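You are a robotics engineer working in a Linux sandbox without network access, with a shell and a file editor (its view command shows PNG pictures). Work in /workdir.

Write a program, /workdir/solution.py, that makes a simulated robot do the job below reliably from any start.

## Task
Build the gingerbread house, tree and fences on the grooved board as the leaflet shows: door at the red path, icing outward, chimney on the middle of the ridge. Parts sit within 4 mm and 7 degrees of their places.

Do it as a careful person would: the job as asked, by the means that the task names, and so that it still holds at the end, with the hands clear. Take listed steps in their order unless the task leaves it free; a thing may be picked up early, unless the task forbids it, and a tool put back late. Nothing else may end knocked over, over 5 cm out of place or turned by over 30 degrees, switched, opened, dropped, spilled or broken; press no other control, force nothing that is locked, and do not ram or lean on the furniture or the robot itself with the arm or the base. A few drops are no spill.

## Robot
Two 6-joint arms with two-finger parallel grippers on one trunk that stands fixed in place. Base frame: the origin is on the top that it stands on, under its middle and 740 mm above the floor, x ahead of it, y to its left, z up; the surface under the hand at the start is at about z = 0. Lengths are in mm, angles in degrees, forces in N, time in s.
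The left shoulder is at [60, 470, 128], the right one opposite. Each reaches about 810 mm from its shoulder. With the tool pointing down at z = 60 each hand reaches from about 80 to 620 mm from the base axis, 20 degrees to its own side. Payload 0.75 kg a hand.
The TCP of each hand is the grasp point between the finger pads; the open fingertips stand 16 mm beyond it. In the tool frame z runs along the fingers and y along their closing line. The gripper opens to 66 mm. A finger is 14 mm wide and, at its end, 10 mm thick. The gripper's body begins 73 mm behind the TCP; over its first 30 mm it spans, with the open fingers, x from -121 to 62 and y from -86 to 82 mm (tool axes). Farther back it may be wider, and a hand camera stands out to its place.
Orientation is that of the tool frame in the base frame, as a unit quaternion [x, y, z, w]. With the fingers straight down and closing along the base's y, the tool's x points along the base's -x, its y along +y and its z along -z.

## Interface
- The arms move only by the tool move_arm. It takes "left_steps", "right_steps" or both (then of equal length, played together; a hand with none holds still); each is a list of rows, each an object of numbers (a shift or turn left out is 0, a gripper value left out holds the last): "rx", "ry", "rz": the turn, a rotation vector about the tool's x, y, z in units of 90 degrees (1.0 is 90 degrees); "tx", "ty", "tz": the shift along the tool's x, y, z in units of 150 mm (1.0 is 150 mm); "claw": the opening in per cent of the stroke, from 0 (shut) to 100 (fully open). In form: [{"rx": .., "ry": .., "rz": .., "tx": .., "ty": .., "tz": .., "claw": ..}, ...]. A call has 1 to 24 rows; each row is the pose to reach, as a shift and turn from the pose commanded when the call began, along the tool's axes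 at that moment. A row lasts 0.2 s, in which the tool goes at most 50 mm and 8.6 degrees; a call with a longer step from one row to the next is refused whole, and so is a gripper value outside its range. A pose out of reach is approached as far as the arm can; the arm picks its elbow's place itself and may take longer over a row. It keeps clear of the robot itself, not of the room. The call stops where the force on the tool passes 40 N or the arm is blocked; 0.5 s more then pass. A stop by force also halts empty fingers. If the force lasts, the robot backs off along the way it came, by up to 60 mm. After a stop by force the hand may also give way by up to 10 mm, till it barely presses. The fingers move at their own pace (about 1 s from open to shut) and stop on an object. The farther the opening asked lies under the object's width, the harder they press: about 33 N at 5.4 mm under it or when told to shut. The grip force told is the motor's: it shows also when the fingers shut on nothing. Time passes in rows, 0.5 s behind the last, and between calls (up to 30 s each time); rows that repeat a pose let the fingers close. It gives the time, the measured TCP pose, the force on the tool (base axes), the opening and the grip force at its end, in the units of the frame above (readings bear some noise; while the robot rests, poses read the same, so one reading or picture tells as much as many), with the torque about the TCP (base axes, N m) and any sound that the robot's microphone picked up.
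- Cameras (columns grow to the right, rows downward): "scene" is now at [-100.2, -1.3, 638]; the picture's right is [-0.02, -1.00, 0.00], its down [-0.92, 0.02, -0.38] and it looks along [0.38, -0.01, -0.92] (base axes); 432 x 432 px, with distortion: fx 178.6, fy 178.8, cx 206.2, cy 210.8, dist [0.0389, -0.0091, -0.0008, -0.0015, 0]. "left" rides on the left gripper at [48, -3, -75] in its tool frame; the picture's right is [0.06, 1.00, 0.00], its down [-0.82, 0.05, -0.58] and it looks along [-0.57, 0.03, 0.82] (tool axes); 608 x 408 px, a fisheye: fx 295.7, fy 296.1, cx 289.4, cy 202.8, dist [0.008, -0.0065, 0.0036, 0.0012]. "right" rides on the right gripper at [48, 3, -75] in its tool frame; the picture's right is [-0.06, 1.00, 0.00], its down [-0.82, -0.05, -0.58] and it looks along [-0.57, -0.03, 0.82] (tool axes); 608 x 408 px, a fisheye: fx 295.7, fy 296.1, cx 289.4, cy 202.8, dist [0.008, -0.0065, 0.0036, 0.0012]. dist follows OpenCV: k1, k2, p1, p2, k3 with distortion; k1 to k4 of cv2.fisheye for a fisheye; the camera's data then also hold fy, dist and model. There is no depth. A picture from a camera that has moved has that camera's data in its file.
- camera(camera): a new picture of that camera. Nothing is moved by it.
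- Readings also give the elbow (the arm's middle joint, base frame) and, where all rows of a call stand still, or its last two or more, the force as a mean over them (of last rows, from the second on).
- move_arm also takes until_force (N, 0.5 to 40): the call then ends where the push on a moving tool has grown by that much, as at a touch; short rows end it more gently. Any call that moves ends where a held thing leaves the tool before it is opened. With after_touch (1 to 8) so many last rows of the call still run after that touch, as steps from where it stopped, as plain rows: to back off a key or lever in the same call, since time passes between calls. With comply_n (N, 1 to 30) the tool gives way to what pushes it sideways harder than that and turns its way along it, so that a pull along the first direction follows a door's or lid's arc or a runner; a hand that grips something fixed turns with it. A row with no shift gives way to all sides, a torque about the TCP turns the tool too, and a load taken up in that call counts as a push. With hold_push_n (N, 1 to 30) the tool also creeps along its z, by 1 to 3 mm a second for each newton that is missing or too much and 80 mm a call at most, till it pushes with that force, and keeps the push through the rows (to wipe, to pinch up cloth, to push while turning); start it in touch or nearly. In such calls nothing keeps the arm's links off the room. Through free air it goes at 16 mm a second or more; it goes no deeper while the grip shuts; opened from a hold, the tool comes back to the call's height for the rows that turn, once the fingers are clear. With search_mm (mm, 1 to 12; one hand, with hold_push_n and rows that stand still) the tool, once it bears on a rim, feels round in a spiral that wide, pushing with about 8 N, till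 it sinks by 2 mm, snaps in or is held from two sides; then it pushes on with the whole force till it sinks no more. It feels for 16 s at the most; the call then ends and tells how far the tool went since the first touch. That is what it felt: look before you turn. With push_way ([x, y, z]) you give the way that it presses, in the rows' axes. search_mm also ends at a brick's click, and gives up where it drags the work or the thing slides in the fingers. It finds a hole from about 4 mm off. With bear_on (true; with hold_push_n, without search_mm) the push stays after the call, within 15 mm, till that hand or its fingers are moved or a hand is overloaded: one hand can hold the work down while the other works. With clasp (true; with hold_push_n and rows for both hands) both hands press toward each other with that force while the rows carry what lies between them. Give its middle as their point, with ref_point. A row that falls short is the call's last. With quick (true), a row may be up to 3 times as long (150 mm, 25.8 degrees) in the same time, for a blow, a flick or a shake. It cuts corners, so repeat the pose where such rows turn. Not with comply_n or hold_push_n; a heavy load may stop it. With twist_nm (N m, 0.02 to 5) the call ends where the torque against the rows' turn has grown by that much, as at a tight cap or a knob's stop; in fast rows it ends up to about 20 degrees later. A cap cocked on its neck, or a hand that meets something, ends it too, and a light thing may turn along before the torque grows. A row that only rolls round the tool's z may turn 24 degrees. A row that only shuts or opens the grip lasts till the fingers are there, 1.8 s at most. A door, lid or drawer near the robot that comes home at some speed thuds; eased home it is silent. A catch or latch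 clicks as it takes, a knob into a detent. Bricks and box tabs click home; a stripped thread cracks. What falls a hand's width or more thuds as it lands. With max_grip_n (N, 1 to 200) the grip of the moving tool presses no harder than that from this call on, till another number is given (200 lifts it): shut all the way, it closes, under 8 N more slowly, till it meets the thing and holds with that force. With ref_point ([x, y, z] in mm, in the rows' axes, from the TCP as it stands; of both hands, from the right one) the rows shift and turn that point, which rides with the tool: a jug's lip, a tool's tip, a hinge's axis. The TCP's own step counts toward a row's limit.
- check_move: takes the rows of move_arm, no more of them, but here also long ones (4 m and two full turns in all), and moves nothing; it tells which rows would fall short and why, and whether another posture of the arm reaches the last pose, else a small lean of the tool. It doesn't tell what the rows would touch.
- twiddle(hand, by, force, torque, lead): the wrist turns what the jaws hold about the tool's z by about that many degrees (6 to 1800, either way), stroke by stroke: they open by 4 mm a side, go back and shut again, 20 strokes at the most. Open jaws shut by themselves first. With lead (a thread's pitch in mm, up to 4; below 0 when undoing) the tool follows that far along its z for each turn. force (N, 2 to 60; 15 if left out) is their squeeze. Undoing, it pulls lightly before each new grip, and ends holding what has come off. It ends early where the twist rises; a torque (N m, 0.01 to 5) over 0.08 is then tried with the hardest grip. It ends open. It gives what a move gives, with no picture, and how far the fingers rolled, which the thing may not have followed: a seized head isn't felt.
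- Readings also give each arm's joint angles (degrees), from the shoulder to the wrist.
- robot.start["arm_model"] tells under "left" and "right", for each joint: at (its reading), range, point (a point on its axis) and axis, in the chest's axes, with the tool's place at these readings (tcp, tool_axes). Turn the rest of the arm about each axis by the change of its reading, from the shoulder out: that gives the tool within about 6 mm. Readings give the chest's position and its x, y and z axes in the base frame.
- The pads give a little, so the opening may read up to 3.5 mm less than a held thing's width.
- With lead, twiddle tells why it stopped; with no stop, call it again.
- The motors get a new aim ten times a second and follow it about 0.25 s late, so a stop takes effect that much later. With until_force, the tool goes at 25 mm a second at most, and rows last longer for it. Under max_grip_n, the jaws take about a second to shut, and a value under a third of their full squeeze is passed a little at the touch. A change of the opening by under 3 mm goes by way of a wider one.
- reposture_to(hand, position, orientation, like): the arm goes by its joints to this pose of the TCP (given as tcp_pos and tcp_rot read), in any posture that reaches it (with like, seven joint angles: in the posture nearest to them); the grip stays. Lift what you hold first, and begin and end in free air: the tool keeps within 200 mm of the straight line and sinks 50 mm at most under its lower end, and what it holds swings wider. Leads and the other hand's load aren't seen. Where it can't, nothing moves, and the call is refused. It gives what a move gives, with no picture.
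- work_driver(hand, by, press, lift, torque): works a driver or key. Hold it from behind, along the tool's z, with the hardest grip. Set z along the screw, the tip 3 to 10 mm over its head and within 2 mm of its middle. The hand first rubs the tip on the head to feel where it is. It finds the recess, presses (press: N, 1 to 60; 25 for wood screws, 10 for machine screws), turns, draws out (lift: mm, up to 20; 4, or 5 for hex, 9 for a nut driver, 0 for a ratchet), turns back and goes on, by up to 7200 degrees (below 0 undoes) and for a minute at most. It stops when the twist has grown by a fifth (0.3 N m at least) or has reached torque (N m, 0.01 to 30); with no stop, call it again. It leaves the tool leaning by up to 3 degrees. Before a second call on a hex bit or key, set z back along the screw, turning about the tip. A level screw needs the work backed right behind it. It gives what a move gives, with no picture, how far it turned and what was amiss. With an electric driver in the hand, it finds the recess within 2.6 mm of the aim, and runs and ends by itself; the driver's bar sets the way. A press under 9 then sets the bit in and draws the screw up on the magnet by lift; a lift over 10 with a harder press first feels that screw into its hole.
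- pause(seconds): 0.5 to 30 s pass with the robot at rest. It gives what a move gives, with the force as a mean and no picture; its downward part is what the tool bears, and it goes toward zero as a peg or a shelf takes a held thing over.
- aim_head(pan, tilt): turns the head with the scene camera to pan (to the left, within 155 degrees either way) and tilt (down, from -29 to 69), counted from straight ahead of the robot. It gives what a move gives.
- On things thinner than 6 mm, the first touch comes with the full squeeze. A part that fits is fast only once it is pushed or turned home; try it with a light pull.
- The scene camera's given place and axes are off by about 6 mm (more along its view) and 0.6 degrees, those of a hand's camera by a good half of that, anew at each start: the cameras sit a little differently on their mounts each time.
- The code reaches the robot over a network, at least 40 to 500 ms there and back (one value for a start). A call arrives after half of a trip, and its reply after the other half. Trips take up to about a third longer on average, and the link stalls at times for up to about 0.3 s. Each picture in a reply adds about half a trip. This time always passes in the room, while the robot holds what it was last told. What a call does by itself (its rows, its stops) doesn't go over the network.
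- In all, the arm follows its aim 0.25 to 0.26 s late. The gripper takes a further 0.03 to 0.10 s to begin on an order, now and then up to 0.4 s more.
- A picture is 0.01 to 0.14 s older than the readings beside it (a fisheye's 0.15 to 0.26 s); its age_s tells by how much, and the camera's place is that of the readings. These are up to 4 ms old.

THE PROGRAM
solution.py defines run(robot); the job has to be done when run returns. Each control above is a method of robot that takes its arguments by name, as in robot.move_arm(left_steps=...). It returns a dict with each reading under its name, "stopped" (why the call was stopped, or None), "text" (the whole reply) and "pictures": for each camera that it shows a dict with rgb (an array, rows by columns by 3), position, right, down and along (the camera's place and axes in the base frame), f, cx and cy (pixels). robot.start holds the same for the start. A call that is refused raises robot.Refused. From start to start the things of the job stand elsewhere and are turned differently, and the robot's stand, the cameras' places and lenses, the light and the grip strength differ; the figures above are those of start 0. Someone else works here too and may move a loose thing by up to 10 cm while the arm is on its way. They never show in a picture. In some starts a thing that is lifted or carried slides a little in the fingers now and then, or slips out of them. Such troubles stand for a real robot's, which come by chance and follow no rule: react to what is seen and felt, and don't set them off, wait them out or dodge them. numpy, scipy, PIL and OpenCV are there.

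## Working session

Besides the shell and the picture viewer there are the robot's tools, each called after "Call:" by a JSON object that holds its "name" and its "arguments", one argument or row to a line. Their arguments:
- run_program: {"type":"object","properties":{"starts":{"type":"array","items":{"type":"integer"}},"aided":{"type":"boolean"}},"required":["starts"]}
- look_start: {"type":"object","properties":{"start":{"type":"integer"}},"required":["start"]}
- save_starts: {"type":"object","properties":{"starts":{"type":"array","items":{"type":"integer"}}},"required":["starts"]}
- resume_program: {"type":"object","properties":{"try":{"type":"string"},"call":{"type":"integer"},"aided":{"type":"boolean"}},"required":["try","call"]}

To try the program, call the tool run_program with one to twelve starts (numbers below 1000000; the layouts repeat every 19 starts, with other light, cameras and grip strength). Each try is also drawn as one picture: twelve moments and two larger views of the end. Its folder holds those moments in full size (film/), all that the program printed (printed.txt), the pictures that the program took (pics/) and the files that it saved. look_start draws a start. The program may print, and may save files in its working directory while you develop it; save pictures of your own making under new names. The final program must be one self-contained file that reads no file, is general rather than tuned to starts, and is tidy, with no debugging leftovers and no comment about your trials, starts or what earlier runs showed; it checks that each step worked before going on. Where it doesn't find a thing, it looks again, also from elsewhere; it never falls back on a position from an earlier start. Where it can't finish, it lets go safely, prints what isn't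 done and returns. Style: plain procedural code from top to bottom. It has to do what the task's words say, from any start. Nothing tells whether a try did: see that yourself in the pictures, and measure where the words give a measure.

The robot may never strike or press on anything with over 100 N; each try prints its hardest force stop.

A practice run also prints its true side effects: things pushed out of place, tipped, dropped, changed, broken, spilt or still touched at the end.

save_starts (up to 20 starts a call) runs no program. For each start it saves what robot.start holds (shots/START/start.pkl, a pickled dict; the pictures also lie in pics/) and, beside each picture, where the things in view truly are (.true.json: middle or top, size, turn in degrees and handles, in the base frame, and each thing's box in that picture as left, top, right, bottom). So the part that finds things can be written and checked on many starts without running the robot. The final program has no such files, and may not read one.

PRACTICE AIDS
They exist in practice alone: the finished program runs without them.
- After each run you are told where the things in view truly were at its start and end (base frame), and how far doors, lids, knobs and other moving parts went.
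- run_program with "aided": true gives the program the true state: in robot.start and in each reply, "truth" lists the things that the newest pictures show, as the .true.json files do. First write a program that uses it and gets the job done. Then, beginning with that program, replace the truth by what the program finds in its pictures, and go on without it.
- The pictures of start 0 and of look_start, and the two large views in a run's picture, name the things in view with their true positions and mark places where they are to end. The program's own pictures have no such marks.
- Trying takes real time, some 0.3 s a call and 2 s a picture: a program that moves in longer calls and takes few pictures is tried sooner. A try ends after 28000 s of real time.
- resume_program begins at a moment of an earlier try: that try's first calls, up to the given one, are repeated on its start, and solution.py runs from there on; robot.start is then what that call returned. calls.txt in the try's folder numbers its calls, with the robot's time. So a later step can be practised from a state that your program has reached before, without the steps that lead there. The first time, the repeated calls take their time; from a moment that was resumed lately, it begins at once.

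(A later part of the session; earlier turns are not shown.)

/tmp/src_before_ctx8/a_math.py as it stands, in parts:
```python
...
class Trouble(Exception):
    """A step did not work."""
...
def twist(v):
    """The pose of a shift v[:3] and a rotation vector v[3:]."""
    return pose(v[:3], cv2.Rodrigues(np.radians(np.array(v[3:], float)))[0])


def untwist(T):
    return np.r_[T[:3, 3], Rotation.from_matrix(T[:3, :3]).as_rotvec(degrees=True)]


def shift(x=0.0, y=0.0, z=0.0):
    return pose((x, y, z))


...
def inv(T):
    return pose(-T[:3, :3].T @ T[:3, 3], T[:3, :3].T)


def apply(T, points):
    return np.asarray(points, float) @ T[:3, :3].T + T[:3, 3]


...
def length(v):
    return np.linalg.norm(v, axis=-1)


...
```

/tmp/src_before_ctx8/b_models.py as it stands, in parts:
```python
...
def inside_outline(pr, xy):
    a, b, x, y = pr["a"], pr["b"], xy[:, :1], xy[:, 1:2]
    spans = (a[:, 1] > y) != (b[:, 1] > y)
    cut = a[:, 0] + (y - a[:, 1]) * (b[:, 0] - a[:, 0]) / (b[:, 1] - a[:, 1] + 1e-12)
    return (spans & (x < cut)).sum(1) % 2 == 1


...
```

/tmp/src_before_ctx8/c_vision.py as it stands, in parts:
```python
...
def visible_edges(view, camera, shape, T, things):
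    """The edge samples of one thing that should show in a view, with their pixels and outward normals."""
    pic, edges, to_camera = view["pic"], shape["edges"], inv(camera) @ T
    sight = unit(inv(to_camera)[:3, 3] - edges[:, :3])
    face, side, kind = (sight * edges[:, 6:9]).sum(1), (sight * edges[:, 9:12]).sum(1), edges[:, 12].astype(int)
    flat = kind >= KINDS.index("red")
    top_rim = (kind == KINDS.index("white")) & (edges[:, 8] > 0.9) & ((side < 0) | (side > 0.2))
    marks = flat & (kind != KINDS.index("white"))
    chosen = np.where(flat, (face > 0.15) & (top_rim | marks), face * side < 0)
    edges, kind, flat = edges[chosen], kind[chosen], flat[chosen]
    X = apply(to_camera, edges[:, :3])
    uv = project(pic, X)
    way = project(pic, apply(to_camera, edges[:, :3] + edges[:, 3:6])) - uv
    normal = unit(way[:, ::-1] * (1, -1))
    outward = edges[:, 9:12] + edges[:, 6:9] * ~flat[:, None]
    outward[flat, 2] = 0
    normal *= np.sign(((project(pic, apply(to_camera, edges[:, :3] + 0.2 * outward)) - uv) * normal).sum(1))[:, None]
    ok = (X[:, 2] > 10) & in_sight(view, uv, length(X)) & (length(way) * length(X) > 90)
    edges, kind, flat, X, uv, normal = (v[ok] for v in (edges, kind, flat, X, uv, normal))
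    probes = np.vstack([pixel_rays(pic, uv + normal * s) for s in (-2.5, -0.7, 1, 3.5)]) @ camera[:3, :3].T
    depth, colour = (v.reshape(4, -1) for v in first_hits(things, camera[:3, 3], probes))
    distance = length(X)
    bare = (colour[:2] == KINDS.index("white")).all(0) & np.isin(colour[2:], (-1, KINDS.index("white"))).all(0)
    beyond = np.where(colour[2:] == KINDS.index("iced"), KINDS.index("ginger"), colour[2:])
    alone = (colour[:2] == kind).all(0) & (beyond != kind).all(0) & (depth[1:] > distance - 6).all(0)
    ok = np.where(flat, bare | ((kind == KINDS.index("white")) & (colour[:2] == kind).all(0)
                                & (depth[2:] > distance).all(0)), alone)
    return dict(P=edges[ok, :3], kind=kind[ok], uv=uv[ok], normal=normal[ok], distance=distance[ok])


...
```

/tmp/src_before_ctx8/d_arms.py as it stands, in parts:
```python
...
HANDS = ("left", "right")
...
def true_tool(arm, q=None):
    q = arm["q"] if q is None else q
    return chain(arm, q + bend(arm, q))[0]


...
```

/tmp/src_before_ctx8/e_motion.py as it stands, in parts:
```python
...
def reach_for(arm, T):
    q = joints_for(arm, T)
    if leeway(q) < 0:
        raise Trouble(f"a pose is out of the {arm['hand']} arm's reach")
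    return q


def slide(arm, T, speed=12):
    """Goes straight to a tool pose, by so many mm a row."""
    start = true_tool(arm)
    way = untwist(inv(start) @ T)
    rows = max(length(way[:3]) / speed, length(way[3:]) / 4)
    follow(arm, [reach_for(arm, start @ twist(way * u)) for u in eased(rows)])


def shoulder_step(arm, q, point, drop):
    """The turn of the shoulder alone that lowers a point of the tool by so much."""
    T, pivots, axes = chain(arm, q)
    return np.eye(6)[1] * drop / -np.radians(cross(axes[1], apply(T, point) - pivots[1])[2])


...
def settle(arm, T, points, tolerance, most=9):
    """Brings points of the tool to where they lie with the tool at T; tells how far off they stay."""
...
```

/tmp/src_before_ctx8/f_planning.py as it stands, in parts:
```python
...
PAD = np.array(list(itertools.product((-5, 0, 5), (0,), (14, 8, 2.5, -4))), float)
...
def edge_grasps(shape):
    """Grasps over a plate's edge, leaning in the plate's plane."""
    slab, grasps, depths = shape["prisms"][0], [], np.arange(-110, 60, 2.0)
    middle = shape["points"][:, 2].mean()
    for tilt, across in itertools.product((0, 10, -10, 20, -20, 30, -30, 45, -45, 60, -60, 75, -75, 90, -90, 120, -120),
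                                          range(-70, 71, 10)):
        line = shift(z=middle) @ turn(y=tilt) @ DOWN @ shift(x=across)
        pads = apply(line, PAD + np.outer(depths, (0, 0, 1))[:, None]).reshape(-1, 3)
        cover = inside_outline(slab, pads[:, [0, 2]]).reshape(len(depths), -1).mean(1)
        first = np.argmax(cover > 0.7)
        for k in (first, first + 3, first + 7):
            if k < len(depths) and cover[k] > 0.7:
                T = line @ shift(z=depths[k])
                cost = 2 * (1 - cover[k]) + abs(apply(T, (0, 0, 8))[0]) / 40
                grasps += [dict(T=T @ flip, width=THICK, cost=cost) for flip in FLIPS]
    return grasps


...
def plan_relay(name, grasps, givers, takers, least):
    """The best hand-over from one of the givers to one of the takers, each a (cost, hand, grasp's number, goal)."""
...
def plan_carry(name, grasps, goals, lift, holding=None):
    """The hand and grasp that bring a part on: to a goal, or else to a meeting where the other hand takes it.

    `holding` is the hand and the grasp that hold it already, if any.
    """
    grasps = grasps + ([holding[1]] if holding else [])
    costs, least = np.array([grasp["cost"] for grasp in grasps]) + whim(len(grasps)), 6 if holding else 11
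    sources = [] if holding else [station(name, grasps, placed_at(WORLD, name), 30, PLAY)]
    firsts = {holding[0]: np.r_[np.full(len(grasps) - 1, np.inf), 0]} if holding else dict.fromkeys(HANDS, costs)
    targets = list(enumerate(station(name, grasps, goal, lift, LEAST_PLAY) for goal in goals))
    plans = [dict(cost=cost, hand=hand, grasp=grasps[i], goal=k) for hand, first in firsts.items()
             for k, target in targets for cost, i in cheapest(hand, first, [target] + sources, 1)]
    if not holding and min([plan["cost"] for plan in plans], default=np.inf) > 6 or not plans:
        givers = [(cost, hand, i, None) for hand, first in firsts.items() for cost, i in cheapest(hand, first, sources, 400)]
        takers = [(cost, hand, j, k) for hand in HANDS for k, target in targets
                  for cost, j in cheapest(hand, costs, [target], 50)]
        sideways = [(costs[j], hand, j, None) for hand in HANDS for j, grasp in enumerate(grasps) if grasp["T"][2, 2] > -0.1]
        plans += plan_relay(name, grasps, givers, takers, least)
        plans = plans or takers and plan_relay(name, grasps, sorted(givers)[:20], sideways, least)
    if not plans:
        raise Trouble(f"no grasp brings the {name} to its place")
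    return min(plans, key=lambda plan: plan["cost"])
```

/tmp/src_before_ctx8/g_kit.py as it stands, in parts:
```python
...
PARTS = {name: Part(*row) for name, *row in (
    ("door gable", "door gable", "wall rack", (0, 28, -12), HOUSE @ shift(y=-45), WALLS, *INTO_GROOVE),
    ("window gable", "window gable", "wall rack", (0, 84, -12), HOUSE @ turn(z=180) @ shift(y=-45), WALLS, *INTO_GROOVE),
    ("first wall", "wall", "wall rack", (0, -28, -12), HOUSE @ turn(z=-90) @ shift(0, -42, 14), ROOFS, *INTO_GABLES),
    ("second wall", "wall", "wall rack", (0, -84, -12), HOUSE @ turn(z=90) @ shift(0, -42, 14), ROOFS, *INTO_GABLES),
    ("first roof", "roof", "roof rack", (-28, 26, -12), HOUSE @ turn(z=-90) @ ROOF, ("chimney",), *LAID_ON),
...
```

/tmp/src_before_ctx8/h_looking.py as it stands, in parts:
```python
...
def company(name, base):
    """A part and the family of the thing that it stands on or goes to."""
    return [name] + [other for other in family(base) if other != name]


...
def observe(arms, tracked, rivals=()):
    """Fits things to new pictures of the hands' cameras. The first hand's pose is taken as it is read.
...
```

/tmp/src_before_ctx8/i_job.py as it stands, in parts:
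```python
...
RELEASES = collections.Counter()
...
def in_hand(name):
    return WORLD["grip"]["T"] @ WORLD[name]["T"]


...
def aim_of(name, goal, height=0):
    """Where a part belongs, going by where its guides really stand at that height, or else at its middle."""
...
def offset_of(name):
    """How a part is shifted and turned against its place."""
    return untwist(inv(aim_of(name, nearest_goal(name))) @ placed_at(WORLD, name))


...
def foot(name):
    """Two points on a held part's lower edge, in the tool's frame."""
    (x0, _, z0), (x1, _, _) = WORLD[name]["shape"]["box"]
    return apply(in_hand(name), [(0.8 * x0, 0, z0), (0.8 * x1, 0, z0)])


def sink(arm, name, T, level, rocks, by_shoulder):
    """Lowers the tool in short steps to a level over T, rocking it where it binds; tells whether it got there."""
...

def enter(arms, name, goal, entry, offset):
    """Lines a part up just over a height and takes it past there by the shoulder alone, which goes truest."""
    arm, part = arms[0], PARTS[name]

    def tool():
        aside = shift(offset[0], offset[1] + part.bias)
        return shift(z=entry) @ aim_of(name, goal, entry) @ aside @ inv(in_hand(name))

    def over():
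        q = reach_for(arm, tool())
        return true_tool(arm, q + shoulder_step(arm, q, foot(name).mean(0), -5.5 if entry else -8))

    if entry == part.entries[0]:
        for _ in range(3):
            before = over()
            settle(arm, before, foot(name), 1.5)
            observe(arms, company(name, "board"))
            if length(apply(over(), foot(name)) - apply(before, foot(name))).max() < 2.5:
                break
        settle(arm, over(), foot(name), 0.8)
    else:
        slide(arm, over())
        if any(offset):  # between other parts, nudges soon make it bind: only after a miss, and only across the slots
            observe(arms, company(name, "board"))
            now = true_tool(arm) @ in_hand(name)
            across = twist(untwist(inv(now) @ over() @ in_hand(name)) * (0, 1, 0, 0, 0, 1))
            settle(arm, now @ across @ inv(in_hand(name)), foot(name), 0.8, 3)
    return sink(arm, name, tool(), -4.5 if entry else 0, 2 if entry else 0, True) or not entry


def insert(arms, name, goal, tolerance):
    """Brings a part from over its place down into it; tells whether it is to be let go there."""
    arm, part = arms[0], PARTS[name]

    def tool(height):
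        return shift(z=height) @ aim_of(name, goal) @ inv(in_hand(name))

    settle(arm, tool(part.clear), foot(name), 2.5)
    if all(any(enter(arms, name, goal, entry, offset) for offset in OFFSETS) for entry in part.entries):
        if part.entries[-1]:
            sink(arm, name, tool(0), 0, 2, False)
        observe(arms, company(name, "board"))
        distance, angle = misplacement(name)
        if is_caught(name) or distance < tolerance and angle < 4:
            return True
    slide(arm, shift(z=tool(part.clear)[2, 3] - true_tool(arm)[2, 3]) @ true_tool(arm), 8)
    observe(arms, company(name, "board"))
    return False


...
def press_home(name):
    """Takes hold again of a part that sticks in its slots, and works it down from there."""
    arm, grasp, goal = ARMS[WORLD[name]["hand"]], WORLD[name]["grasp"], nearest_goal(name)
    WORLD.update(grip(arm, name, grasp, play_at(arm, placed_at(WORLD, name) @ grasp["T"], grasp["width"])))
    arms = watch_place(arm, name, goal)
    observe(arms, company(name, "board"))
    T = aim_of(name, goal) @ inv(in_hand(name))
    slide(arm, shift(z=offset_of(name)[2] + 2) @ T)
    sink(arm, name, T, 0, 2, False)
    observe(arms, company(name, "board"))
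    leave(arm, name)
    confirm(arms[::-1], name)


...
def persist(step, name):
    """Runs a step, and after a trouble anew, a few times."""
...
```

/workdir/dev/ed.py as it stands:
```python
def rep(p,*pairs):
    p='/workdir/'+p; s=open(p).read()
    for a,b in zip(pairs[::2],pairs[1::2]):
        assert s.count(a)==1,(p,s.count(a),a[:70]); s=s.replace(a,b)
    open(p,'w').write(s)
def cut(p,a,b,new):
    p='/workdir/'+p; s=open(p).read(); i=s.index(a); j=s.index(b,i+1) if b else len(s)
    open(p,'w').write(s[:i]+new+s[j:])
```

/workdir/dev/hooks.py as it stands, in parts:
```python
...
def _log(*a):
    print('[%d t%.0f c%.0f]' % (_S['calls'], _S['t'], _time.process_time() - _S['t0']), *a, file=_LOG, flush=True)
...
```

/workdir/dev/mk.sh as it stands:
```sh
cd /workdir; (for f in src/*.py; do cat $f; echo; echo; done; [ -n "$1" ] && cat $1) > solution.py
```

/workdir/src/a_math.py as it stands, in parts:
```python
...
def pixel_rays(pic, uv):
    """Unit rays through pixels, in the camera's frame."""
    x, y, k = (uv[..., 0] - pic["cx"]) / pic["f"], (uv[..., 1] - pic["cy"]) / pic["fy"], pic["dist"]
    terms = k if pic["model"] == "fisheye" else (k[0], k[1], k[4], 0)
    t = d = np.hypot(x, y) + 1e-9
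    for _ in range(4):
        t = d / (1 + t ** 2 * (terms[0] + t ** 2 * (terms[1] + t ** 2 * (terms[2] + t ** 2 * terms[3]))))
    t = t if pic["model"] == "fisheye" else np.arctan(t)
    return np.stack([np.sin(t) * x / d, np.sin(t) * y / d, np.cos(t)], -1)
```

```bash
cd /workdir; python3 - <<'E'
exec(open('dev/ed.py').read())
rep('src/f_planning.py','''    """Grasps over a plate's edge, leaning in the plate's plane."""''','''    """Grasps over a plate's edge, leaning in the plate's plane; the best ones hold on if the plate slides down."""''',
'''        pads = apply(line, PAD + np.outer(depths, (0, 0, 1))[:, None]).reshape(-1, 3)
        cover = inside_outline(slab, pads[:, [0, 2]]).reshape(len(depths), -1).mean(1)
        first = np.argmax(cover > 0.7)
        for k in (first, first + 3, first + 7):
''','''        pads = apply(line, PAD + np.outer(depths, (0, 0, 1))[:, None]).reshape(-1, 3)[:, [0, 2]]
        cover, *later = (inside_outline(slab, pads + (0, slip)).reshape(len(depths), -1).mean(1) for slip in (0, 10, 18))
        first = np.argmax(cover > 0.7)
        for k in (first, first + 3, first + 7, first + 11):
''','''                cost = 2 * (1 - cover[k]) + abs(apply(T, (0, 0, 8))[0]) / 40
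''','''                cost = 2 * (1 - cover[k]) + abs(apply(T, (0, 0, 8))[0]) / 40 + 2 * sum((1 - c[k]) ** 2 for c in later)
''')
rep('src/c_vision.py','(depth[1:] > distance - 6).all(0)','(depth[1:] > distance - 10).all(0)')
E
(python3 dev/plans.py 024 > /tmp/p_new_a.txt &  python3 dev/plans.py 016 017 > /tmp/p_new_b.txt; wait); cat /tmp/p_new_?.txt
```

```text
024_start102 doga l1.8 10 | wiga l1.7 10 | fiwa l3.5 10>10 | sewa l2.3 10 | lotr r1.8 10 | uptr r3.7 6 | fife r3.3 5 | sefe r3.7 5 7s
024_start104 doga l1.5 10 | wiga l1.5 10 | fiwa l1.8 10 | sewa l1.9 10 | lotr r1.7 10 | uptr r3.7 6 | fife r3.0 5 | sefe r3.8 5 2s
024_start105 doga l1.7 10 | wiga l1.5 10 | fiwa l1.8 10 | sewa l4.3 8 | lotr r2.0 10 | uptr r3.7 6 | fife r3.4 5 | sefe r3.9 5 3s
024_start107 doga l1.5 10 | wiga l1.6 10 | fiwa l1.8 10 | sewa l7.8 8>2 | lotr r1.7 10 | uptr r3.7 6 | fife r2.9 5 | sefe r3.4 5 5s
024_start109 doga l2.2 10 | wiga l1.5 10 | fiwa l1.9 10 | sewa l2.5 10 | lotr r3.9 6 | uptr r3.7 7 | fife r3.1 5 | sefe r3.2 5 3s
024_start110 doga l1.5 10 | wiga l1.5 10 | fiwa l1.8 10 | sewa l2.1 10 | lotr r1.7 10 | uptr r3.7 6 | fife r3.3 5 | sefe r5.2 3 3s
024_start111 doga l1.5 10 | wiga l1.6 10 | fiwa l1.8 10 | sewa l3.5 8>10 | lotr r1.7 10 | uptr r3.8 6 | fife r2.9 5 | sefe r3.5 5 5s
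024_start113 doga l1.5 10 | wiga l3.1 10 | fiwa l3.4 8 2s
016_start38 doga l1.5 10 | wiga l1.5 10 | fiwa l1.8 10 | sewa l2.0 10 | lotr r1.7 10 | uptr r3.6 6 | fife l5.0 3 | sefe r3.6 5 4s
016_start43 doga l1.5 10 | wiga l1.8 10 | fiwa l1.8 10 | sewa l3.5 8>10 4s
016_start46 doga l1.5 10 | wiga l1.5 10 | fiwa l1.8 10 | sewa l1.8 10 | lotr r1.9 10 | uptr r3.7 6 | fife r3.0 5 | sefe r3.6 5 3s
016_start51 doga l1.5 10 | wiga l1.5 10 | fiwa l1.8 10 | sewa l1.8 10 | lotr r1.8 10 | uptr r3.7 6 | fife r2.9 5 | sefe r3.1 5 3s
017_start39 doga l1.7 10 | wiga l3.9 9>10 | fiwa l5.6 9>10 | sewa l5.7 9>10 9s
017_start41 doga l1.6 10 | wiga l2.0 10 | fiwa l2.1 10 | sewa l3.5 8>10 | lotr r1.7 10 | uptr r3.6 6 | fife r3.0 5 | sefe r3.4 5 5s
017_start42 doga l1.5 10 | wiga l1.5 10 | fiwa l1.8 10 | sewa l2.0 10 1s
017_start44 doga l1.7 10 | wiga l4.0 10>10 | fiwa l3.6 10>10 | sewa l6.5 1 | lotr r1.7 10 | uptr r3.6 6 | fife r3.9 6>10 | sefe r3.3 5 12s
017_start45 doga l1.9 10 | wiga l1.7 10 | fiwa l3.5 10>10 | sewa l2.5 10 4s
017_start49 doga l1.5 10 | wiga l1.5 10 | fiwa l2.3 10 | sewa l1.8 10 | lotr r2.0 10 | uptr r6.6 7>6 | fife r2.9 5 | sefe r3.9 5 4s
017_start55 doga l1.5 10 | wiga l1.5 10 | fiwa l1.8 10 | sewa l2.2 10 | lotr r1.7 10 | uptr r3.7 6 | fife r3.1 5 | sefe r3.9 5>10 4s
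017_start62 doga l1.5 10 | wiga l1.8 10 | fiwa l1.8 10 | sewa l3.5 8>10 | lotr r1.7 10 | uptr r3.7 6 | fife r3.2 5 | sefe r3.7 5 5s
```

```bash
cd /workdir; python3 - <<'E'
exec(open('dev/ed.py').read())
rep('src/f_planning.py','''    if not holding and min([plan["cost"] for plan in plans], default=np.inf) > 6 or not plans:
''','''
    def wanting():
        return not plans or not holding and min(plan["cost"] for plan in plans) > 6

    if wanting():
''','''        sideways = [(costs[j], hand, j, None) for hand in HANDS for j, grasp in enumerate(grasps) if grasp["T"][2, 2] > -0.1]
        plans += plan_relay(name, grasps, givers, takers, least)
        plans = plans or takers and plan_relay(name, grasps, sorted(givers)[:20], sideways, least)
''','''        plans += plan_relay(name, grasps, givers, takers, least)
        if takers and wanting():  # taken by its side first, a part leaves its top free for the last grasp
            sideways = [(costs[j] + 2.5, hand, j, None) for hand in HANDS for j, grasp in enumerate(grasps)
                        if grasp["T"][2, 2] > -0.1]
            plans += plan_relay(name, grasps, sorted(givers)[:20], sideways, least)
''')
cut('src/i_job.py','def enter(','def insert(','''def lead_in(arm, name, T, drop):
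    """The tool pose from which the shoulder alone, which goes truest, lowers a part by so much to where it is at T."""
    q = reach_for(arm, T)
    return true_tool(arm, q + shoulder_step(arm, q, foot(name).mean(0), -drop))


def edge_toward(arm, name, T, axes):
    """Nudges a part that is between others toward where it is with the tool at T, but only in these of its axes."""
    now = true_tool(arm) @ in_hand(name)
    step = twist(untwist(inv(now) @ T @ in_hand(name)) * axes)
    settle(arm, now @ step @ inv(in_hand(name)), foot(name), 0.8, 3)


def enter(arms, name, goal, entry, offset):
    """Lines a part up just over a height and takes it past there; tells whether it went."""
    arm, part = arms[0], PARTS[name]

    def tool():
        aside = shift(offset[0], offset[1] + part.bias)
        return shift(z=entry) @ aim_of(name, goal, entry) @ aside @ inv(in_hand(name))

    def over():
        return lead_in(arm, name, tool(), 5.5 if entry else 8)

    if entry == part.entries[0]:
        for _ in range(3):
            before = over()
            settle(arm, before, foot(name), 1.5)
            observe(arms, company(name, "board"))
            if length(apply(over(), foot(name)) - apply(before, foot(name))).max() < 2.5:
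                break
        settle(arm, over(), foot(name), 0.8)
    else:
        slide(arm, over())
        if any(offset):  # between other parts, nudges soon make it bind: only after a miss, and only across the slots
            observe(arms, company(name, "board"))
            edge_toward(arm, name, over(), (0, 1, 0, 0, 0, 1))
    return sink(arm, name, tool(), -4.5 if entry else 0, 2 if entry else 0, True) or not entry


''')
rep('src/i_job.py','''    T = aim_of(name, goal) @ inv(in_hand(name))
    slide(arm, shift(z=offset_of(name)[2] + 2) @ T)
    sink(arm, name, T, 0, 2, False)
''','''    T, height = aim_of(name, goal) @ inv(in_hand(name)), offset_of(name)[2]
    slide(arm, shift(z=4) @ true_tool(arm))
    edge_toward(arm, name, lead_in(arm, name, shift(z=height) @ T, 4), (1, 0, 1, 0, 0, 0))
    if sink(arm, name, T, max(height - 4.5, 0), 2, True):
        sink(arm, name, T, 0, 2, False)
''','''        for _ in range(3):
            for name in PARTS:
                persist(build_in, name)
            persist(inspect, "board")
            if all(map(is_home, PARTS)):
                break
''','''        for _ in range(4):
            releases = RELEASES.total()
            for name in PARTS:
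                persist(build_in, name)
            if RELEASES.total() == releases:
                break
            persist(inspect, "board")
''')
E
cat dev/ed.py; sed -n '/^def enter/,/^def insert/p' src/i_job.py | tail -8; (python3 dev/plans.py 024_start107 024_start111 > /tmp/p_new_a.txt &  python3 dev/plans.py 017_start39 017_start44 017_start49 > /tmp/p_new_b.txt; wait); cat /tmp/p_new_?.txt; cat dev/resume.py; ls runs/024_start111/state02[5-9]*
```

```text
def rep(p,*pairs):
    p='/workdir/'+p; s=open(p).read()
    for a,b in zip(pairs[::2],pairs[1::2]):
        assert s.count(a)==1,(p,s.count(a),a[:70]); s=s.replace(a,b)
    open(p,'w').write(s)
def cut(p,a,b,new):
    p='/workdir/'+p; s=open(p).read(); i=s.index(a); j=s.index(b,i+1) if b else len(s)
    open(p,'w').write(s[:i]+new+s[j:])
        slide(arm, over())
        if any(offset):  # between other parts, nudges soon make it bind: only after a miss, and only across the slots
            observe(arms, company(name, "board"))
            edge_toward(arm, name, over(), (0, 1, 0, 0, 0, 1))
    return sink(arm, name, tool(), -4.5 if entry else 0, 2 if entry else 0, True) or not entry


def insert(arms, name, goal, tolerance):
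024_start107 doga l1.5 10 | wiga l1.6 10 | fiwa l1.8 10 | sewa l6.1 10>10 | lotr r1.7 10 | uptr r3.7 6 | fife r2.9 5 | sefe r3.4 5 7s
024_start111 doga l1.5 10 | wiga l1.6 10 | fiwa l1.8 10 | sewa l6.0 8>10 | lotr r1.7 10 | uptr r3.8 6 | fife r2.9 5 | sefe r3.5 5 5s
017_start39 doga l1.7 10 | wiga l3.9 9>10 | fiwa l5.6 9>10 | sewa l5.7 9>10 10s
017_start44 doga l1.7 10 | wiga l4.0 10>10 | fiwa l6.1 10>10 | sewa l5.8 10>10 | lotr r1.7 10 | uptr r3.6 6 | fife r6.4 6>10 | sefe r3.3 5 14s
017_start49 doga l1.5 10 | wiga l1.5 10 | fiwa l2.3 10 | sewa l1.8 10 | lotr r2.0 10 | uptr r6.1 8>8 | fife r2.9 5 | sefe r3.9 5 4s
# usage: python3 dev/resume.py runs/013_start22 58 [extra.py]  -> solution.py that goes on from that state
import sys,os,base64,zlib
os.system('sh /workdir/dev/mk.sh dev/hooks.py')
run,call=sys.argv[1],sys.argv[2]
f=f'{run}/state{int(call):04d}.pkl' if call!='end' else f'{run}/state_end.pkl'
blob=base64.b64encode(zlib.compress(open(f,'rb').read())).decode()
s=open('/workdir/solution.py').read()+f'''
import base64 as _b64, zlib as _zlib
_D = _pickle.loads(_zlib.decompress(_b64.b64decode("{blob}")))
_S['calls'] = _D['calls']
def set_up(robot):
    WORLD.update({{k: {{**n, 'shape': MODELS.get(n['shape'])}} for k, n in _D['world'].items()}})
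    for n in WORLD.values():
        if 'goal' in n and 'home' in n: n['done'] = True
    SCENE.update(robot=robot, tint=colour_cast(robot.camera(camera='scene')['pictures']['scene']))
    for h in HANDS: ARMS[h] = dict(_D['arms'][h], robot=robot, lens=robot.camera(camera=h)['pictures'][h])
def get_bearings(_): pass
'''
if len(sys.argv)>3: s+=open(sys.argv[3]).read()
open('/workdir/solution.py','w').write(s)
runs/024_start111/state0270.pkl
runs/024_start111/state0293.pkl
```

```bash
cd /workdir; cat dev/x_stop.py; cat > dev/x_stop.py <<'E'
import os
_build_in = build_in
def build_in(name):
    if name == STOP_AT: raise Trouble('stop')
    _build_in(name)
def persist(step, name, _p=persist):
    if name == STOP_AT: _log('stop'); raise SystemError('stop')
    return _p(step, name)
STOP_AT = 'first roof'
E
python3 dev/resume.py runs/024_start111 270 dev/x_stop.py
```

```text
_bi = build_in
def build_in(name):
    if name == 'lower tree': raise SystemError('stop')
    return _bi(name)
ATTEMPTS = 2
```

Call:
{"name": "resume_program", "arguments": {
  "try": "024_start111",
  "call": 270,
  "aided": true
}}

```text
start 111: the program ran to its end; ended at 684 s after 18 calls; force stops 0; side effects: none; picture: runs/025_start111/film.png
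truly, at the start (base frame, mm): grooved white board middle [297.0, -57.0, 10.0], turned -64.0 degrees; gingerbread gable with the door middle [337.0, 220.0, 76.0], turned -92.0 degrees; gingerbread gable with the window middle [393.0, 218.0, 76.0], turned -92.0 degrees; gingerbread side wall middle [225.0, 225.0, 34.0], turned -92.0 degrees; gingerbread roof panel middle [337.0, -312.0, 53.0], turned -90.0 degrees; gingerbread fence middle [236.0, -290.0, 31.0], turned -90.0 degrees; gingerbread side wall middle [281.0, 222.0, 34.0], turned -92.0 degrees; gingerbread roof panel middle [399.0, -312.0, 53.0], turned -90.0 degrees; gingerbread fence middle [236.0, -390.0, 31.0], turned -90.0 degrees; lower half of the tree middle [286.0, -290.0, 41.0], turned -90.0 degrees; upper half of the tree middle [286.0, -390.0, 53.0], turned -90.0 degrees; gingerbread chimney middle [483.0, -355.0, 27.0], turned -95.0 degrees; wall rack middle [309.0, 221.0, 9.0], turned -92.0 degrees; green staff t-shirt middle [557.0, 93.0, 44.0]; roof rack middle [320.0, -340.0, 9.0], turned -90.0 degrees; gingerbread house leaflet middle [605.0, -325.0, 133.0], turned -90.0 degrees
truly, at the end (base frame, mm): grooved white board middle [297.0, -57.0, 10.0], turned -64.0 degrees; gingerbread gable with the door middle [262.0, -31.0, 76.0], turned -63.0 degrees; gingerbread gable with the window middle [342.0, 9.0, 76.0], turned 117.0 degrees; gingerbread side wall middle [321.0, -48.0, 48.0], turned 26.0 degrees; gingerbread roof panel middle [337.0, -312.0, 53.0], turned -90.0 degrees; gingerbread fence middle [236.0, -290.0, 31.0], turned -90.0 degrees; gingerbread side wall middle [283.0, 27.0, 48.0], turned -154.0 degrees; gingerbread roof panel middle [399.0, -312.0, 53.0], turned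 -90.0 degrees; gingerbread fence middle [236.0, -390.0, 31.0], turned -90.0 degrees; lower half of the tree middle [286.0, -290.0, 41.0], turned -90.0 degrees; upper half of the tree middle [286.0, -390.0, 53.0], turned -90.0 degrees; gingerbread chimney middle [483.0, -355.0, 27.0], turned -95.0 degrees; roof rack middle [320.0, -340.0, 9.0], turned -90.0 degrees; green staff t-shirt middle [557.0, 93.0, 44.0]; gingerbread house leaflet middle [605.0, -325.0, 133.0], turned -90.0 degrees; wall rack middle [309.0, 221.0, 9.0], turned -92.0 degrees
CRASH SystemError('stop')
```

```bash
cd /workdir; cut -c1-200 runs/025_start111/log.txt | head -40
```

```text
[273 t0 c0] press_home second wall
[275 t638 c2]   fit#1 OK x6 r sewa 32/65 bo 122/133 doga 91/103 wiga 46/51 fiwa 76/84 | board spot[ 2.5  0.   0.1  0.1 -0.1  0.1] second wall[ 0.  -0.  -0.   0.3  0.  -0. ]
[277 t642 c4]   fit#2 FAIL x6 r sewa 20/57 bo 87/94 doga 15/17 wiga 66/66 fiwa 80/83 | board spot[-0.  -0.2  0.3  0.1 -0.1  0. ] second wall[ 0.   0.  -0.  -0.4  0.   0. ]
[277 t642 c4] TROUBLE in press_home second wall : the pictures don't show the second wall where it should be
[277 t642 c4] PRINT the pictures don't show the second wall where it should be best_fit < best_fit < observe < grip < press_home < carry_on < carry_on < build_in < build_in < persist
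[277 t642 c4] recover second wall
[277 t642 c4] retreat left
[278 t644 c4] retreat right
[283 t659 c19]   survey  -> board [290. -54.] -63 roof rack [ 312. -338.] -90 wall rack [300. 225.] -92 leaflet [ 598. -328.] -89 heap [549. 101.] -2 chimney [ 475. -354.] 86
[283 t659 c19] unseat second wall
[283 t659 c19] find board
[283 t659 c19] look_closely board
[283 t659 c19]   viewpoints right eye -> [(0.63, 2.4), (0.64, 2.9), (0.67, 2.8)]
[285 t679 c19]   set_opening right -> 66.0 reads 65.7
[286 t679 c21]   fit#3 OK x1 r bo 214/240 doga 39/57 wiga 37/37 fiwa 24/28 sewa 33/72 | board spot[ 0.5 -1.1 -0.4 -0.4 -0.2 -0. ]
[286 t679 c21] check_on second wall
[286 t679 c21]   viewpoints right eye -> [(0.95, 8.2), (1.08, 8.0), (1.29, 7.2)]
[288 t683 c23]   fit#4 OK x7 r sewa 83/83 bo 153/164 doga 63/66 wiga 78/81 fiwa 59/75 | board spot[ 0.6  0.7 -0.7 -0.2 -0.3 -0. ] second wall[ -2.6  -3.3 -31.4   0.1  -0.1   1.1]
[288 t683 c23]   misplacement second wall 0.9 mm 0.6 deg [ 0.6  0.9 -0.1  0.3 -0.2 -0.4] drift [-0.2  0.1 -0.8]
[288 t683 c23] stop
[288 t683 c23] CRASH SystemError('stop') persist:2184 < run:2069 < run:2162
[288 t683 c23] PRINT CRASH SystemError('stop')
[288 t683 c23] END [-0.2 -0.   0.3 -0.2  3.1 -6. ] [-1.2 -0.4  0.1  3.3  1.9 -0.2]
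```

```bash
cd /workdir; sh dev/mk.sh dev/hooks.py
```

```text
(no output)
```

Call:
{"name": "run_program", "arguments": {
  "starts": [113,115,117,118,120,121,125,126],
  "aided": true
}}

```text
start 113: the program ran to its end; ended at 1439 s after 562 calls; force stops 0; side effects: none; picture: runs/026_start113/film.png
truly, at the start (base frame, mm): grooved white board middle [248.0, -14.0, 10.0], turned -172.0 degrees; gingerbread gable with the door middle [291.0, 211.0, 76.0], turned -94.0 degrees; gingerbread gable with the window middle [347.0, 206.0, 76.0], turned -94.0 degrees; gingerbread side wall middle [179.0, 219.0, 34.0], turned -94.0 degrees; gingerbread roof panel middle [291.0, -285.0, 53.0], turned -92.0 degrees; gingerbread fence middle [191.0, -258.0, 31.0], turned -92.0 degrees; gingerbread side wall middle [235.0, 215.0, 34.0], turned -94.0 degrees; gingerbread roof panel middle [353.0, -287.0, 53.0], turned -92.0 degrees; gingerbread fence middle [186.0, -358.0, 31.0], turned -92.0 degrees; lower half of the tree middle [241.0, -261.0, 41.0], turned -92.0 degrees; upper half of the tree middle [236.0, -361.0, 53.0], turned -92.0 degrees; gingerbread chimney middle [288.0, -472.0, 27.0], turned 39.0 degrees; wall rack middle [263.0, 213.0, 9.0], turned -94.0 degrees; green staff t-shirt middle [507.0, 93.0, 44.0]; roof rack middle [273.0, -312.0, 9.0], turned -92.0 degrees; gingerbread house leaflet middle [524.0, -297.0, 133.0], turned -89.0 degrees
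truly, at the end (base frame, mm): grooved white board middle [249.0, -14.0, 10.0], turned -172.0 degrees; gingerbread gable with the door middle [285.0, 10.0, 76.0], turned -172.0 degrees; gingerbread gable with the window middle [298.0, -79.0, 76.0], turned 8.0 degrees; gingerbread side wall middle [250.0, -40.0, 48.0], turned -82.0 degrees; gingerbread roof panel middle [332.0, -28.0, 114.0], turned 98.0 degrees; gingerbread fence middle [338.0, 74.0, 31.0], turned -172.0 degrees; gingerbread side wall middle [333.0, -29.0, 48.0], turned 98.0 degrees; gingerbread roof panel middle [251.0, -40.0, 114.0], turned -82.0 degrees; gingerbread fence middle [219.0, 58.0, 31.0], turned -172.0 degrees; lower half of the tree middle [162.0, -61.0, 41.0], turned -172.0 degrees; upper half of the tree middle [162.0, -61.0, 63.0], turned -82.0 degrees; gingerbread chimney middle [292.0, -36.0, 162.0], turned -172.0 degrees; roof rack middle [274.0, -312.0, 9.0], turned -92.0 degrees; gingerbread house leaflet middle [524.0, -297.0, 133.0], turned -89.0 degrees; wall rack middle [262.0, 213.0, 9.0], turned -94.0 degrees
All parts are in their places.

start 115: the program ran to its end; ended at 1728 s after 777 calls; force stops 0; side effects: none; picture: runs/026_start115/film.png
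truly, at the start (base frame, mm): grooved white board middle [282.0, -43.0, 10.0], turned -170.0 degrees; gingerbread gable with the door middle [334.0, 230.0, 76.0], turned -94.0 degrees; gingerbread gable with the window middle [390.0, 226.0, 76.0], turned -94.0 degrees; gingerbread side wall middle [223.0, 238.0, 34.0], turned -94.0 degrees; gingerbread roof panel middle [344.0, -300.0, 53.0], turned -84.0 degrees; gingerbread fence middle [241.0, -289.0, 31.0], turned -84.0 degrees; gingerbread side wall middle [279.0, 234.0, 34.0], turned -94.0 degrees; gingerbread roof panel middle [406.0, -293.0, 53.0], turned -84.0 degrees; gingerbread fence middle [252.0, -388.0, 31.0], turned -84.0 degrees; lower half of the tree middle [291.0, -283.0, 41.0], turned -84.0 degrees; upper half of the tree middle [302.0, -383.0, 53.0], turned -84.0 degrees; gingerbread chimney middle [405.0, -471.0, 19.0], turned 60.0 degrees; wall rack middle [307.0, 232.0, 9.0], turned -94.0 degrees; green staff t-shirt middle [557.0, 93.0, 44.0]; roof rack middle [330.0, -329.0, 9.0], turned -84.0 degrees; gingerbread house leaflet middle [591.0, -312.0, 133.0], turned -92.0 degrees
truly, at the end (base frame, mm): grooved white board middle [282.0, -43.0, 10.0], turned -170.0 degrees; gingerbread gable with the door middle [318.0, -16.0, 76.0], turned -170.0 degrees; gingerbread gable with the window middle [333.0, -106.0, 76.0], turned 10.0 degrees; gingerbread side wall middle [284.0, -68.0, 48.0], turned -81.0 degrees; gingerbread roof panel middle [365.0, -52.0, 114.0], turned 99.0 degrees; gingerbread fence middle [368.0, 49.0, 31.0], turned -170.0 degrees; gingerbread side wall middle [367.0, -54.0, 48.0], turned 99.0 degrees; gingerbread roof panel middle [285.0, -69.0, 114.0], turned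 -81.0 degrees; gingerbread fence middle [250.0, 29.0, 31.0], turned -171.0 degrees; lower half of the tree middle [197.0, -93.0, 41.0], turned -170.0 degrees; upper half of the tree middle [197.0, -92.0, 63.0], turned -80.0 degrees; gingerbread chimney middle [326.0, -62.0, 162.0], turned -171.0 degrees; roof rack middle [331.0, -329.0, 9.0], turned -84.0 degrees; wall rack middle [306.0, 232.0, 9.0], turned -94.0 degrees; gingerbread house leaflet middle [591.0, -312.0, 133.0], turned -92.0 degrees
All parts are in their places.

start 117: the program ran to its end; ended at 1118 s after 531 calls; force stops 0; side effects: none; picture: runs/026_start117/film.png
truly, at the start (base frame, mm): grooved white board middle [295.0, -67.0, 10.0], turned -97.0 degrees; gingerbread gable with the door middle [343.0, 262.0, 76.0], turned -78.0 degrees; gingerbread gable with the window middle [398.0, 274.0, 76.0], turned -78.0 degrees; gingerbread side wall middle [234.0, 238.0, 34.0], turned -78.0 degrees; gingerbread roof panel middle [337.0, -312.0, 53.0], turned -90.0 degrees; gingerbread fence middle [236.0, -290.0, 31.0], turned -90.0 degrees; gingerbread side wall middle [288.0, 250.0, 34.0], turned -78.0 degrees; gingerbread roof panel middle [399.0, -312.0, 53.0], turned -90.0 degrees; gingerbread fence middle [236.0, -390.0, 31.0], turned -90.0 degrees; lower half of the tree middle [286.0, -290.0, 41.0], turned -90.0 degrees; upper half of the tree middle [286.0, -390.0, 53.0], turned -90.0 degrees; gingerbread chimney middle [366.0, -477.0, 27.0], turned -90.0 degrees; wall rack middle [316.0, 256.0, 9.0], turned -78.0 degrees; green staff t-shirt middle [557.0, 93.0, 44.0]; roof rack middle [320.0, -340.0, 9.0], turned -90.0 degrees; gingerbread house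 leaflet middle [582.0, -337.0, 133.0], turned -92.0 degrees
truly, at the end (base frame, mm): grooved white board middle [295.0, -67.0, 10.0], turned -97.0 degrees; gingerbread gable with the door middle [280.0, -24.0, 76.0], turned -96.0 degrees; gingerbread gable with the window middle [370.0, -35.0, 76.0], turned 83.0 degrees; gingerbread side wall middle [321.0, -71.0, 48.0], turned -6.0 degrees; gingerbread roof panel middle [330.0, 11.0, 114.0], turned 174.0 degrees; gingerbread fence middle [231.0, 41.0, 31.0], turned -96.0 degrees; gingerbread side wall middle [330.0, 12.0, 48.0], turned 174.0 degrees; gingerbread roof panel middle [321.0, -70.0, 114.0], turned -6.0 degrees; gingerbread fence middle [218.0, -78.0, 31.0], turned -97.0 degrees; lower half of the tree middle [320.0, -163.0, 41.0], turned -96.0 degrees; upper half of the tree middle [319.0, -163.0, 63.0], turned 174.0 degrees; gingerbread chimney middle [324.0, -29.0, 162.0], turned -96.0 degrees; roof rack middle [317.0, -341.0, 9.0], turned -90.0 degrees; wall rack middle [316.0, 256.0, 9.0], turned -78.0 degrees; gingerbread house leaflet middle [582.0, -337.0, 133.0], turned -92.0 degrees
All parts are in their places.

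start 118: the program ran to its end; ended at 1291 s after 574 calls; force stops 0; side effects: none; picture: runs/026_start118/film.png
truly, at the start (base frame, mm): grooved white board middle [242.0, 6.0, 10.0], turned -98.0 degrees; gingerbread gable with the door middle [288.0, 278.0, 76.0], turned -90.0 degrees; gingerbread gable with the window middle [344.0, 278.0, 76.0], turned -90.0 degrees; gingerbread side wall middle [176.0, 278.0, 34.0], turned -90.0 degrees; gingerbread roof panel middle [291.0, -298.0, 53.0], turned -94.0 degrees; gingerbread fence middle [192.0, -269.0, 31.0], turned -94.0 degrees; gingerbread side wall middle [232.0, 278.0, 34.0], turned -90.0 degrees; gingerbread roof panel middle [353.0, -302.0, 53.0], turned -94.0 degrees; gingerbread fence middle [185.0, -369.0, 31.0], turned -94.0 degrees; lower half of the tree middle [242.0, -273.0, 41.0], turned -94.0 degrees; upper half of the tree middle [235.0, -372.0, 53.0], turned -94.0 degrees; gingerbread chimney middle [342.0, -460.0, 19.0], turned -59.0 degrees; wall rack middle [260.0, 278.0, 9.0], turned -90.0 degrees; green staff t-shirt middle [507.0, 143.0, 44.0]; roof rack middle [272.0, -325.0, 9.0], turned -94.0 degrees; gingerbread house leaflet middle [539.0, -292.0, 133.0], turned -85.0 degrees
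truly, at the end (base frame, mm): grooved white board middle [242.0, 6.0, 10.0], turned -98.0 degrees; gingerbread gable with the door middle [227.0, 48.0, 76.0], turned -98.0 degrees; gingerbread gable with the window middle [317.0, 36.0, 76.0], turned 82.0 degrees; gingerbread side wall middle [267.0, 0.0, 48.0], turned -7.0 degrees; gingerbread roof panel middle [277.0, 82.0, 114.0], turned 172.0 degrees; gingerbread fence middle [180.0, 115.0, 31.0], turned -98.0 degrees; gingerbread side wall middle [278.0, 83.0, 48.0], turned 172.0 degrees; gingerbread roof panel middle [267.0, 1.0, 114.0], turned -8.0 degrees; gingerbread fence middle [164.0, -4.0, 31.0], turned -98.0 degrees; lower half of the tree middle [264.0, -91.0, 41.0], turned -98.0 degrees; upper half of the tree middle [264.0, -91.0, 63.0], turned 172.0 degrees; gingerbread chimney middle [273.0, 42.0, 162.0], turned 82.0 degrees; roof rack middle [274.0, -325.0, 9.0], turned -93.0 degrees; wall rack middle [260.0, 278.0, 9.0], turned -90.0 degrees; gingerbread house leaflet middle [539.0, -292.0, 133.0], turned -85.0 degrees; green staff t-shirt middle [507.0, 143.0, 44.0]
All parts are in their places.

start 120: the program ran to its end; ended at 524 s after 212 calls; force stops 0; side effects: house wall is still touched; picture: runs/026_start120/film.png
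truly, at the start (base frame, mm): grooved white board middle [302.0, -41.0, 10.0], turned -173.0 degrees; gingerbread gable with the door middle [343.0, 217.0, 76.0], turned -78.0 degrees; gingerbread gable with the window middle [397.0, 228.0, 76.0], turned -78.0 degrees; gingerbread side wall middle [233.0, 193.0, 34.0], turned -78.0 degrees; gingerbread roof panel middle [345.0, -285.0, 53.0], turned -91.0 degrees; gingerbread fence middle [244.0, -260.0, 31.0], turned -91.0 degrees; gingerbread side wall middle [288.0, 205.0, 34.0], turned -78.0 degrees; gingerbread roof panel middle [407.0, -286.0, 53.0], turned -91.0 degrees; gingerbread fence middle [242.0, -360.0, 31.0], turned -91.0 degrees; lower half of the tree middle [294.0, -262.0, 41.0], turned -91.0 degrees; upper half of the tree middle [292.0, -361.0, 53.0], turned -91.0 degrees; gingerbread chimney middle [405.0, -462.0, 27.0], turned -158.0 degrees; wall rack middle [315.0, 211.0, 9.0], turned -78.0 degrees; green staff t-shirt middle [557.0, 93.0, 44.0]; roof rack middle [327.0, -312.0, 9.0], turned -91.0 degrees; gingerbread house leaflet middle [583.0, -274.0, 133.0], turned -90.0 degrees
truly, at the end (base frame, mm): grooved white board middle [302.0, -41.0, 10.0], turned -173.0 degrees; gingerbread gable with the door middle [339.0, -16.0, 76.0], turned -173.0 degrees; gingerbread gable with the window middle [350.0, -105.0, 76.0], turned 7.0 degrees; gingerbread side wall middle [233.0, 193.0, 34.0], turned -78.0 degrees; gingerbread roof panel middle [345.0, -285.0, 53.0], turned -91.0 degrees; gingerbread fence middle [244.0, -260.0, 31.0], turned -91.0 degrees; gingerbread side wall middle [231.0, -2.0, 333.0], turned -158.0 degrees; gingerbread roof panel middle [407.0, -286.0, 53.0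], turned -91.0 degrees; gingerbread fence middle [242.0, -360.0, 31.0], turned -91.0 degrees; lower half of the tree middle [294.0, -262.0, 41.0], turned -91.0 degrees; upper half of the tree middle [292.0, -361.0, 53.0], turned -91.0 degrees; gingerbread chimney middle [405.0, -462.0, 27.0], turned -158.0 degrees; wall rack middle [316.0, 211.0, 9.0], turned -78.0 degrees; green staff t-shirt middle [557.0, 93.0, 44.0]; roof rack middle [327.0, -312.0, 9.0], turned -91.0 degrees
Not done: first wall, second wall, first roof, second roof, chimney, lower tree, upper tree, first fence, second fence

start 121: the program ran to its end; ended at 603 s after 202 calls; force stops 0; side effects: house wall is still touched; picture: runs/026_start121/film.png
truly, at the start (base frame, mm): grooved white board middle [277.0, -52.0, 10.0], turned 91.0 degrees; gingerbread gable with the door middle [330.0, 265.0, 76.0], turned -79.0 degrees; gingerbread gable with the window middle [385.0, 276.0, 76.0], turned -79.0 degrees; gingerbread side wall middle [220.0, 243.0, 34.0], turned -79.0 degrees; gingerbread roof panel middle [349.0, -300.0, 53.0], turned -89.0 degrees; gingerbread fence middle [248.0, -279.0, 31.0], turned -89.0 degrees; gingerbread side wall middle [275.0, 254.0, 34.0], turned -79.0 degrees; gingerbread roof panel middle [411.0, -299.0, 53.0], turned -89.0 degrees; gingerbread fence middle [249.0, -379.0, 31.0], turned -89.0 degrees; lower half of the tree middle [298.0, -278.0, 41.0], turned -89.0 degrees; upper half of the tree middle [299.0, -378.0, 53.0], turned -89.0 degrees; gingerbread chimney middle [388.0, -463.0, 27.0], turned -21.0 degrees; wall rack middle [303.0, 259.0, 9.0], turned -79.0 degrees; roof rack middle [333.0, -328.0, 9.0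], turned -89.0 degrees; green staff t-shirt middle [557.0, 93.0, 44.0]; gingerbread house leaflet middle [581.0, -294.0, 133.0], turned -86.0 degrees
truly, at the end (base frame, mm): grooved white board middle [277.0, -52.0, 10.0], turned 91.0 degrees; gingerbread gable with the door middle [298.0, -92.0, 76.0], turned 91.0 degrees; gingerbread gable with the window middle [208.0, -92.0, 76.0], turned -89.0 degrees; gingerbread side wall middle [218.0, 243.0, 34.0], turned -79.0 degrees; gingerbread roof panel middle [349.0, -300.0, 53.0], turned -89.0 degrees; gingerbread fence middle [248.0, -279.0, 31.0], turned -89.0 degrees; gingerbread side wall middle [229.0, -3.0, 329.0], turned -159.0 degrees; gingerbread roof panel middle [411.0, -299.0, 53.0], turned -89.0 degrees; gingerbread fence middle [249.0, -379.0, 31.0], turned -89.0 degrees; lower half of the tree middle [298.0, -278.0, 41.0], turned -89.0 degrees; upper half of the tree middle [299.0, -378.0, 53.0], turned -89.0 degrees; gingerbread chimney middle [388.0, -463.0, 27.0], turned -21.0 degrees; wall rack middle [300.0, 259.0, 9.0], turned -79.0 degrees; green staff t-shirt middle [557.0, 93.0, 44.0]
Not done: first wall, second wall, first roof, second roof, chimney, lower tree, upper tree, first fence, second fence

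start 125: the program ran to its end; ended at 1295 s after 538 calls; force stops 0; side effects: none; picture: runs/026_start125/film.png
truly, at the start (base frame, mm): grooved white board middle [207.0, 8.0, 10.0], turned 84.0 degrees; gingerbread gable with the door middle [294.0, 263.0, 76.0], turned -90.0 degrees; gingerbread gable with the window middle [350.0, 262.0, 76.0], turned -90.0 degrees; gingerbread side wall middle [182.0, 263.0, 34.0], turned -90.0 degrees; gingerbread roof panel middle [287.0, -262.0, 53.0], turned -90.0 degrees; gingerbread fence middle [186.0, -240.0, 31.0], turned -90.0 degrees; gingerbread side wall middle [238.0, 263.0, 34.0], turned -90.0 degrees; gingerbread roof panel middle [349.0, -262.0, 53.0], turned -90.0 degrees; gingerbread fence middle [186.0, -340.0, 31.0], turned -90.0 degrees; lower half of the tree middle [236.0, -240.0, 41.0], turned -90.0 degrees; upper half of the tree middle [236.0, -340.0, 53.0], turned -90.0 degrees; gingerbread chimney middle [406.0, -375.0, 27.0], turned 25.0 degrees; green staff t-shirt middle [507.0, 143.0, 44.0]; wall rack middle [266.0, 263.0, 9.0], turned -90.0 degrees; gingerbread house leaflet middle [544.0, -262.0, 133.0], turned -89.0 degrees; roof rack middle [270.0, -290.0, 9.0], turned -90.0 degrees
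truly, at the end (base frame, mm): grooved white board middle [207.0, 7.0, 10.0], turned 84.0 degrees; gingerbread gable with the door middle [223.0, -35.0, 76.0], turned 84.0 degrees; gingerbread gable with the window middle [133.0, -25.0, 76.0], turned -96.0 degrees; gingerbread side wall middle [183.0, 11.0, 48.0], turned 174.0 degrees; gingerbread roof panel middle [174.0, -71.0, 114.0], turned -6.0 degrees; gingerbread fence middle [271.0, -101.0, 31.0], turned 84.0 degrees; gingerbread side wall middle [173.0, -72.0, 48.0], turned -6.0 degrees; gingerbread roof panel middle [185.0, 10.0, 114.0], turned 174.0 degrees; gingerbread fence middle [285.0, 19.0, 31.0], turned 84.0 degrees; lower half of the tree middle [182.0, 103.0, 41.0], turned 84.0 degrees; upper half of the tree middle [182.0, 103.0, 63.0], turned 174.0 degrees; gingerbread chimney middle [178.0, -30.0, 162.0], turned 84.0 degrees; roof rack middle [270.0, -290.0, 9.0], turned -90.0 degrees; wall rack middle [265.0, 263.0, 9.0], turned -90.0 degrees; gingerbread house leaflet middle [544.0, -262.0, 133.0], turned -89.0 degrees; green staff t-shirt middle [507.0, 143.0, 44.0]
All parts are in their places.

start 126: the program ran to its end; ended at 1427 s after 604 calls; force stops 0; side effects: none; picture: runs/026_start126/film.png
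truly, at the start (base frame, mm): grooved white board middle [253.0, -63.0, 10.0], turned -71.0 degrees; gingerbread gable with the door middle [337.0, 230.0, 76.0], turned -96.0 degrees; gingerbread gable with the window middle [392.0, 225.0, 76.0], turned -96.0 degrees; gingerbread side wall middle [225.0, 241.0, 34.0], turned -96.0 degrees; gingerbread roof panel middle [349.0, -319.0, 53.0], turned -93.0 degrees; gingerbread fence middle [249.0, -292.0, 31.0], turned -93.0 degrees; gingerbread side wall middle [281.0, 235.0, 34.0], turned -96.0 degrees; gingerbread roof panel middle [410.0, -322.0, 53.0], turned -93.0 degrees; gingerbread fence middle [244.0, -392.0, 31.0], turned -93.0 degrees; lower half of the tree middle [299.0, -295.0, 41.0], turned -93.0 degrees; upper half of the tree middle [294.0, -394.0, 53.0], turned -93.0 degrees; gingerbread chimney middle [339.0, -497.0, 27.0], turned -97.0 degrees; wall rack middle [309.0, 233.0, 9.0], turned -96.0 degrees; green staff t-shirt middle [557.0, 93.0, 44.0]; roof rack middle [330.0, -346.0, 9.0], turned -93.0 degrees; gingerbread house leaflet middle [568.0, -363.0, 133.0], turned -90.0 degrees
truly, at the end (base frame, mm): grooved white board middle [253.0, -63.0, 10.0], turned -71.0 degrees; gingerbread gable with the door middle [221.0, -31.0, 76.0], turned -71.0 degrees; gingerbread gable with the window middle [307.0, -2.0, 76.0], turned 109.0 degrees; gingerbread side wall middle [278.0, -56.0, 48.0], turned 19.0 degrees; gingerbread roof panel middle [252.0, 22.0, 114.0], turned -161.0 degrees; gingerbread fence middle [149.0, 8.0, 31.0], turned -71.0 degrees; gingerbread side wall middle [251.0, 23.0, 48.0], turned -161.0 degrees; gingerbread roof panel middle [278.0, -55.0, 114.0], turned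 19.0 degrees; gingerbread fence middle [188.0, -105.0, 31.0], turned -71.0 degrees; lower half of the tree middle [317.0, -139.0, 41.0], turned -71.0 degrees; upper half of the tree middle [317.0, -139.0, 63.0], turned -160.0 degrees; gingerbread chimney middle [265.0, -17.0, 162.0], turned 109.0 degrees; roof rack middle [329.0, -346.0, 9.0], turned -93.0 degrees; wall rack middle [309.0, 233.0, 9.0], turned -95.0 degrees; gingerbread house leaflet middle [568.0, -363.0, 133.0], turned -90.0 degrees
All parts are in their places.
```

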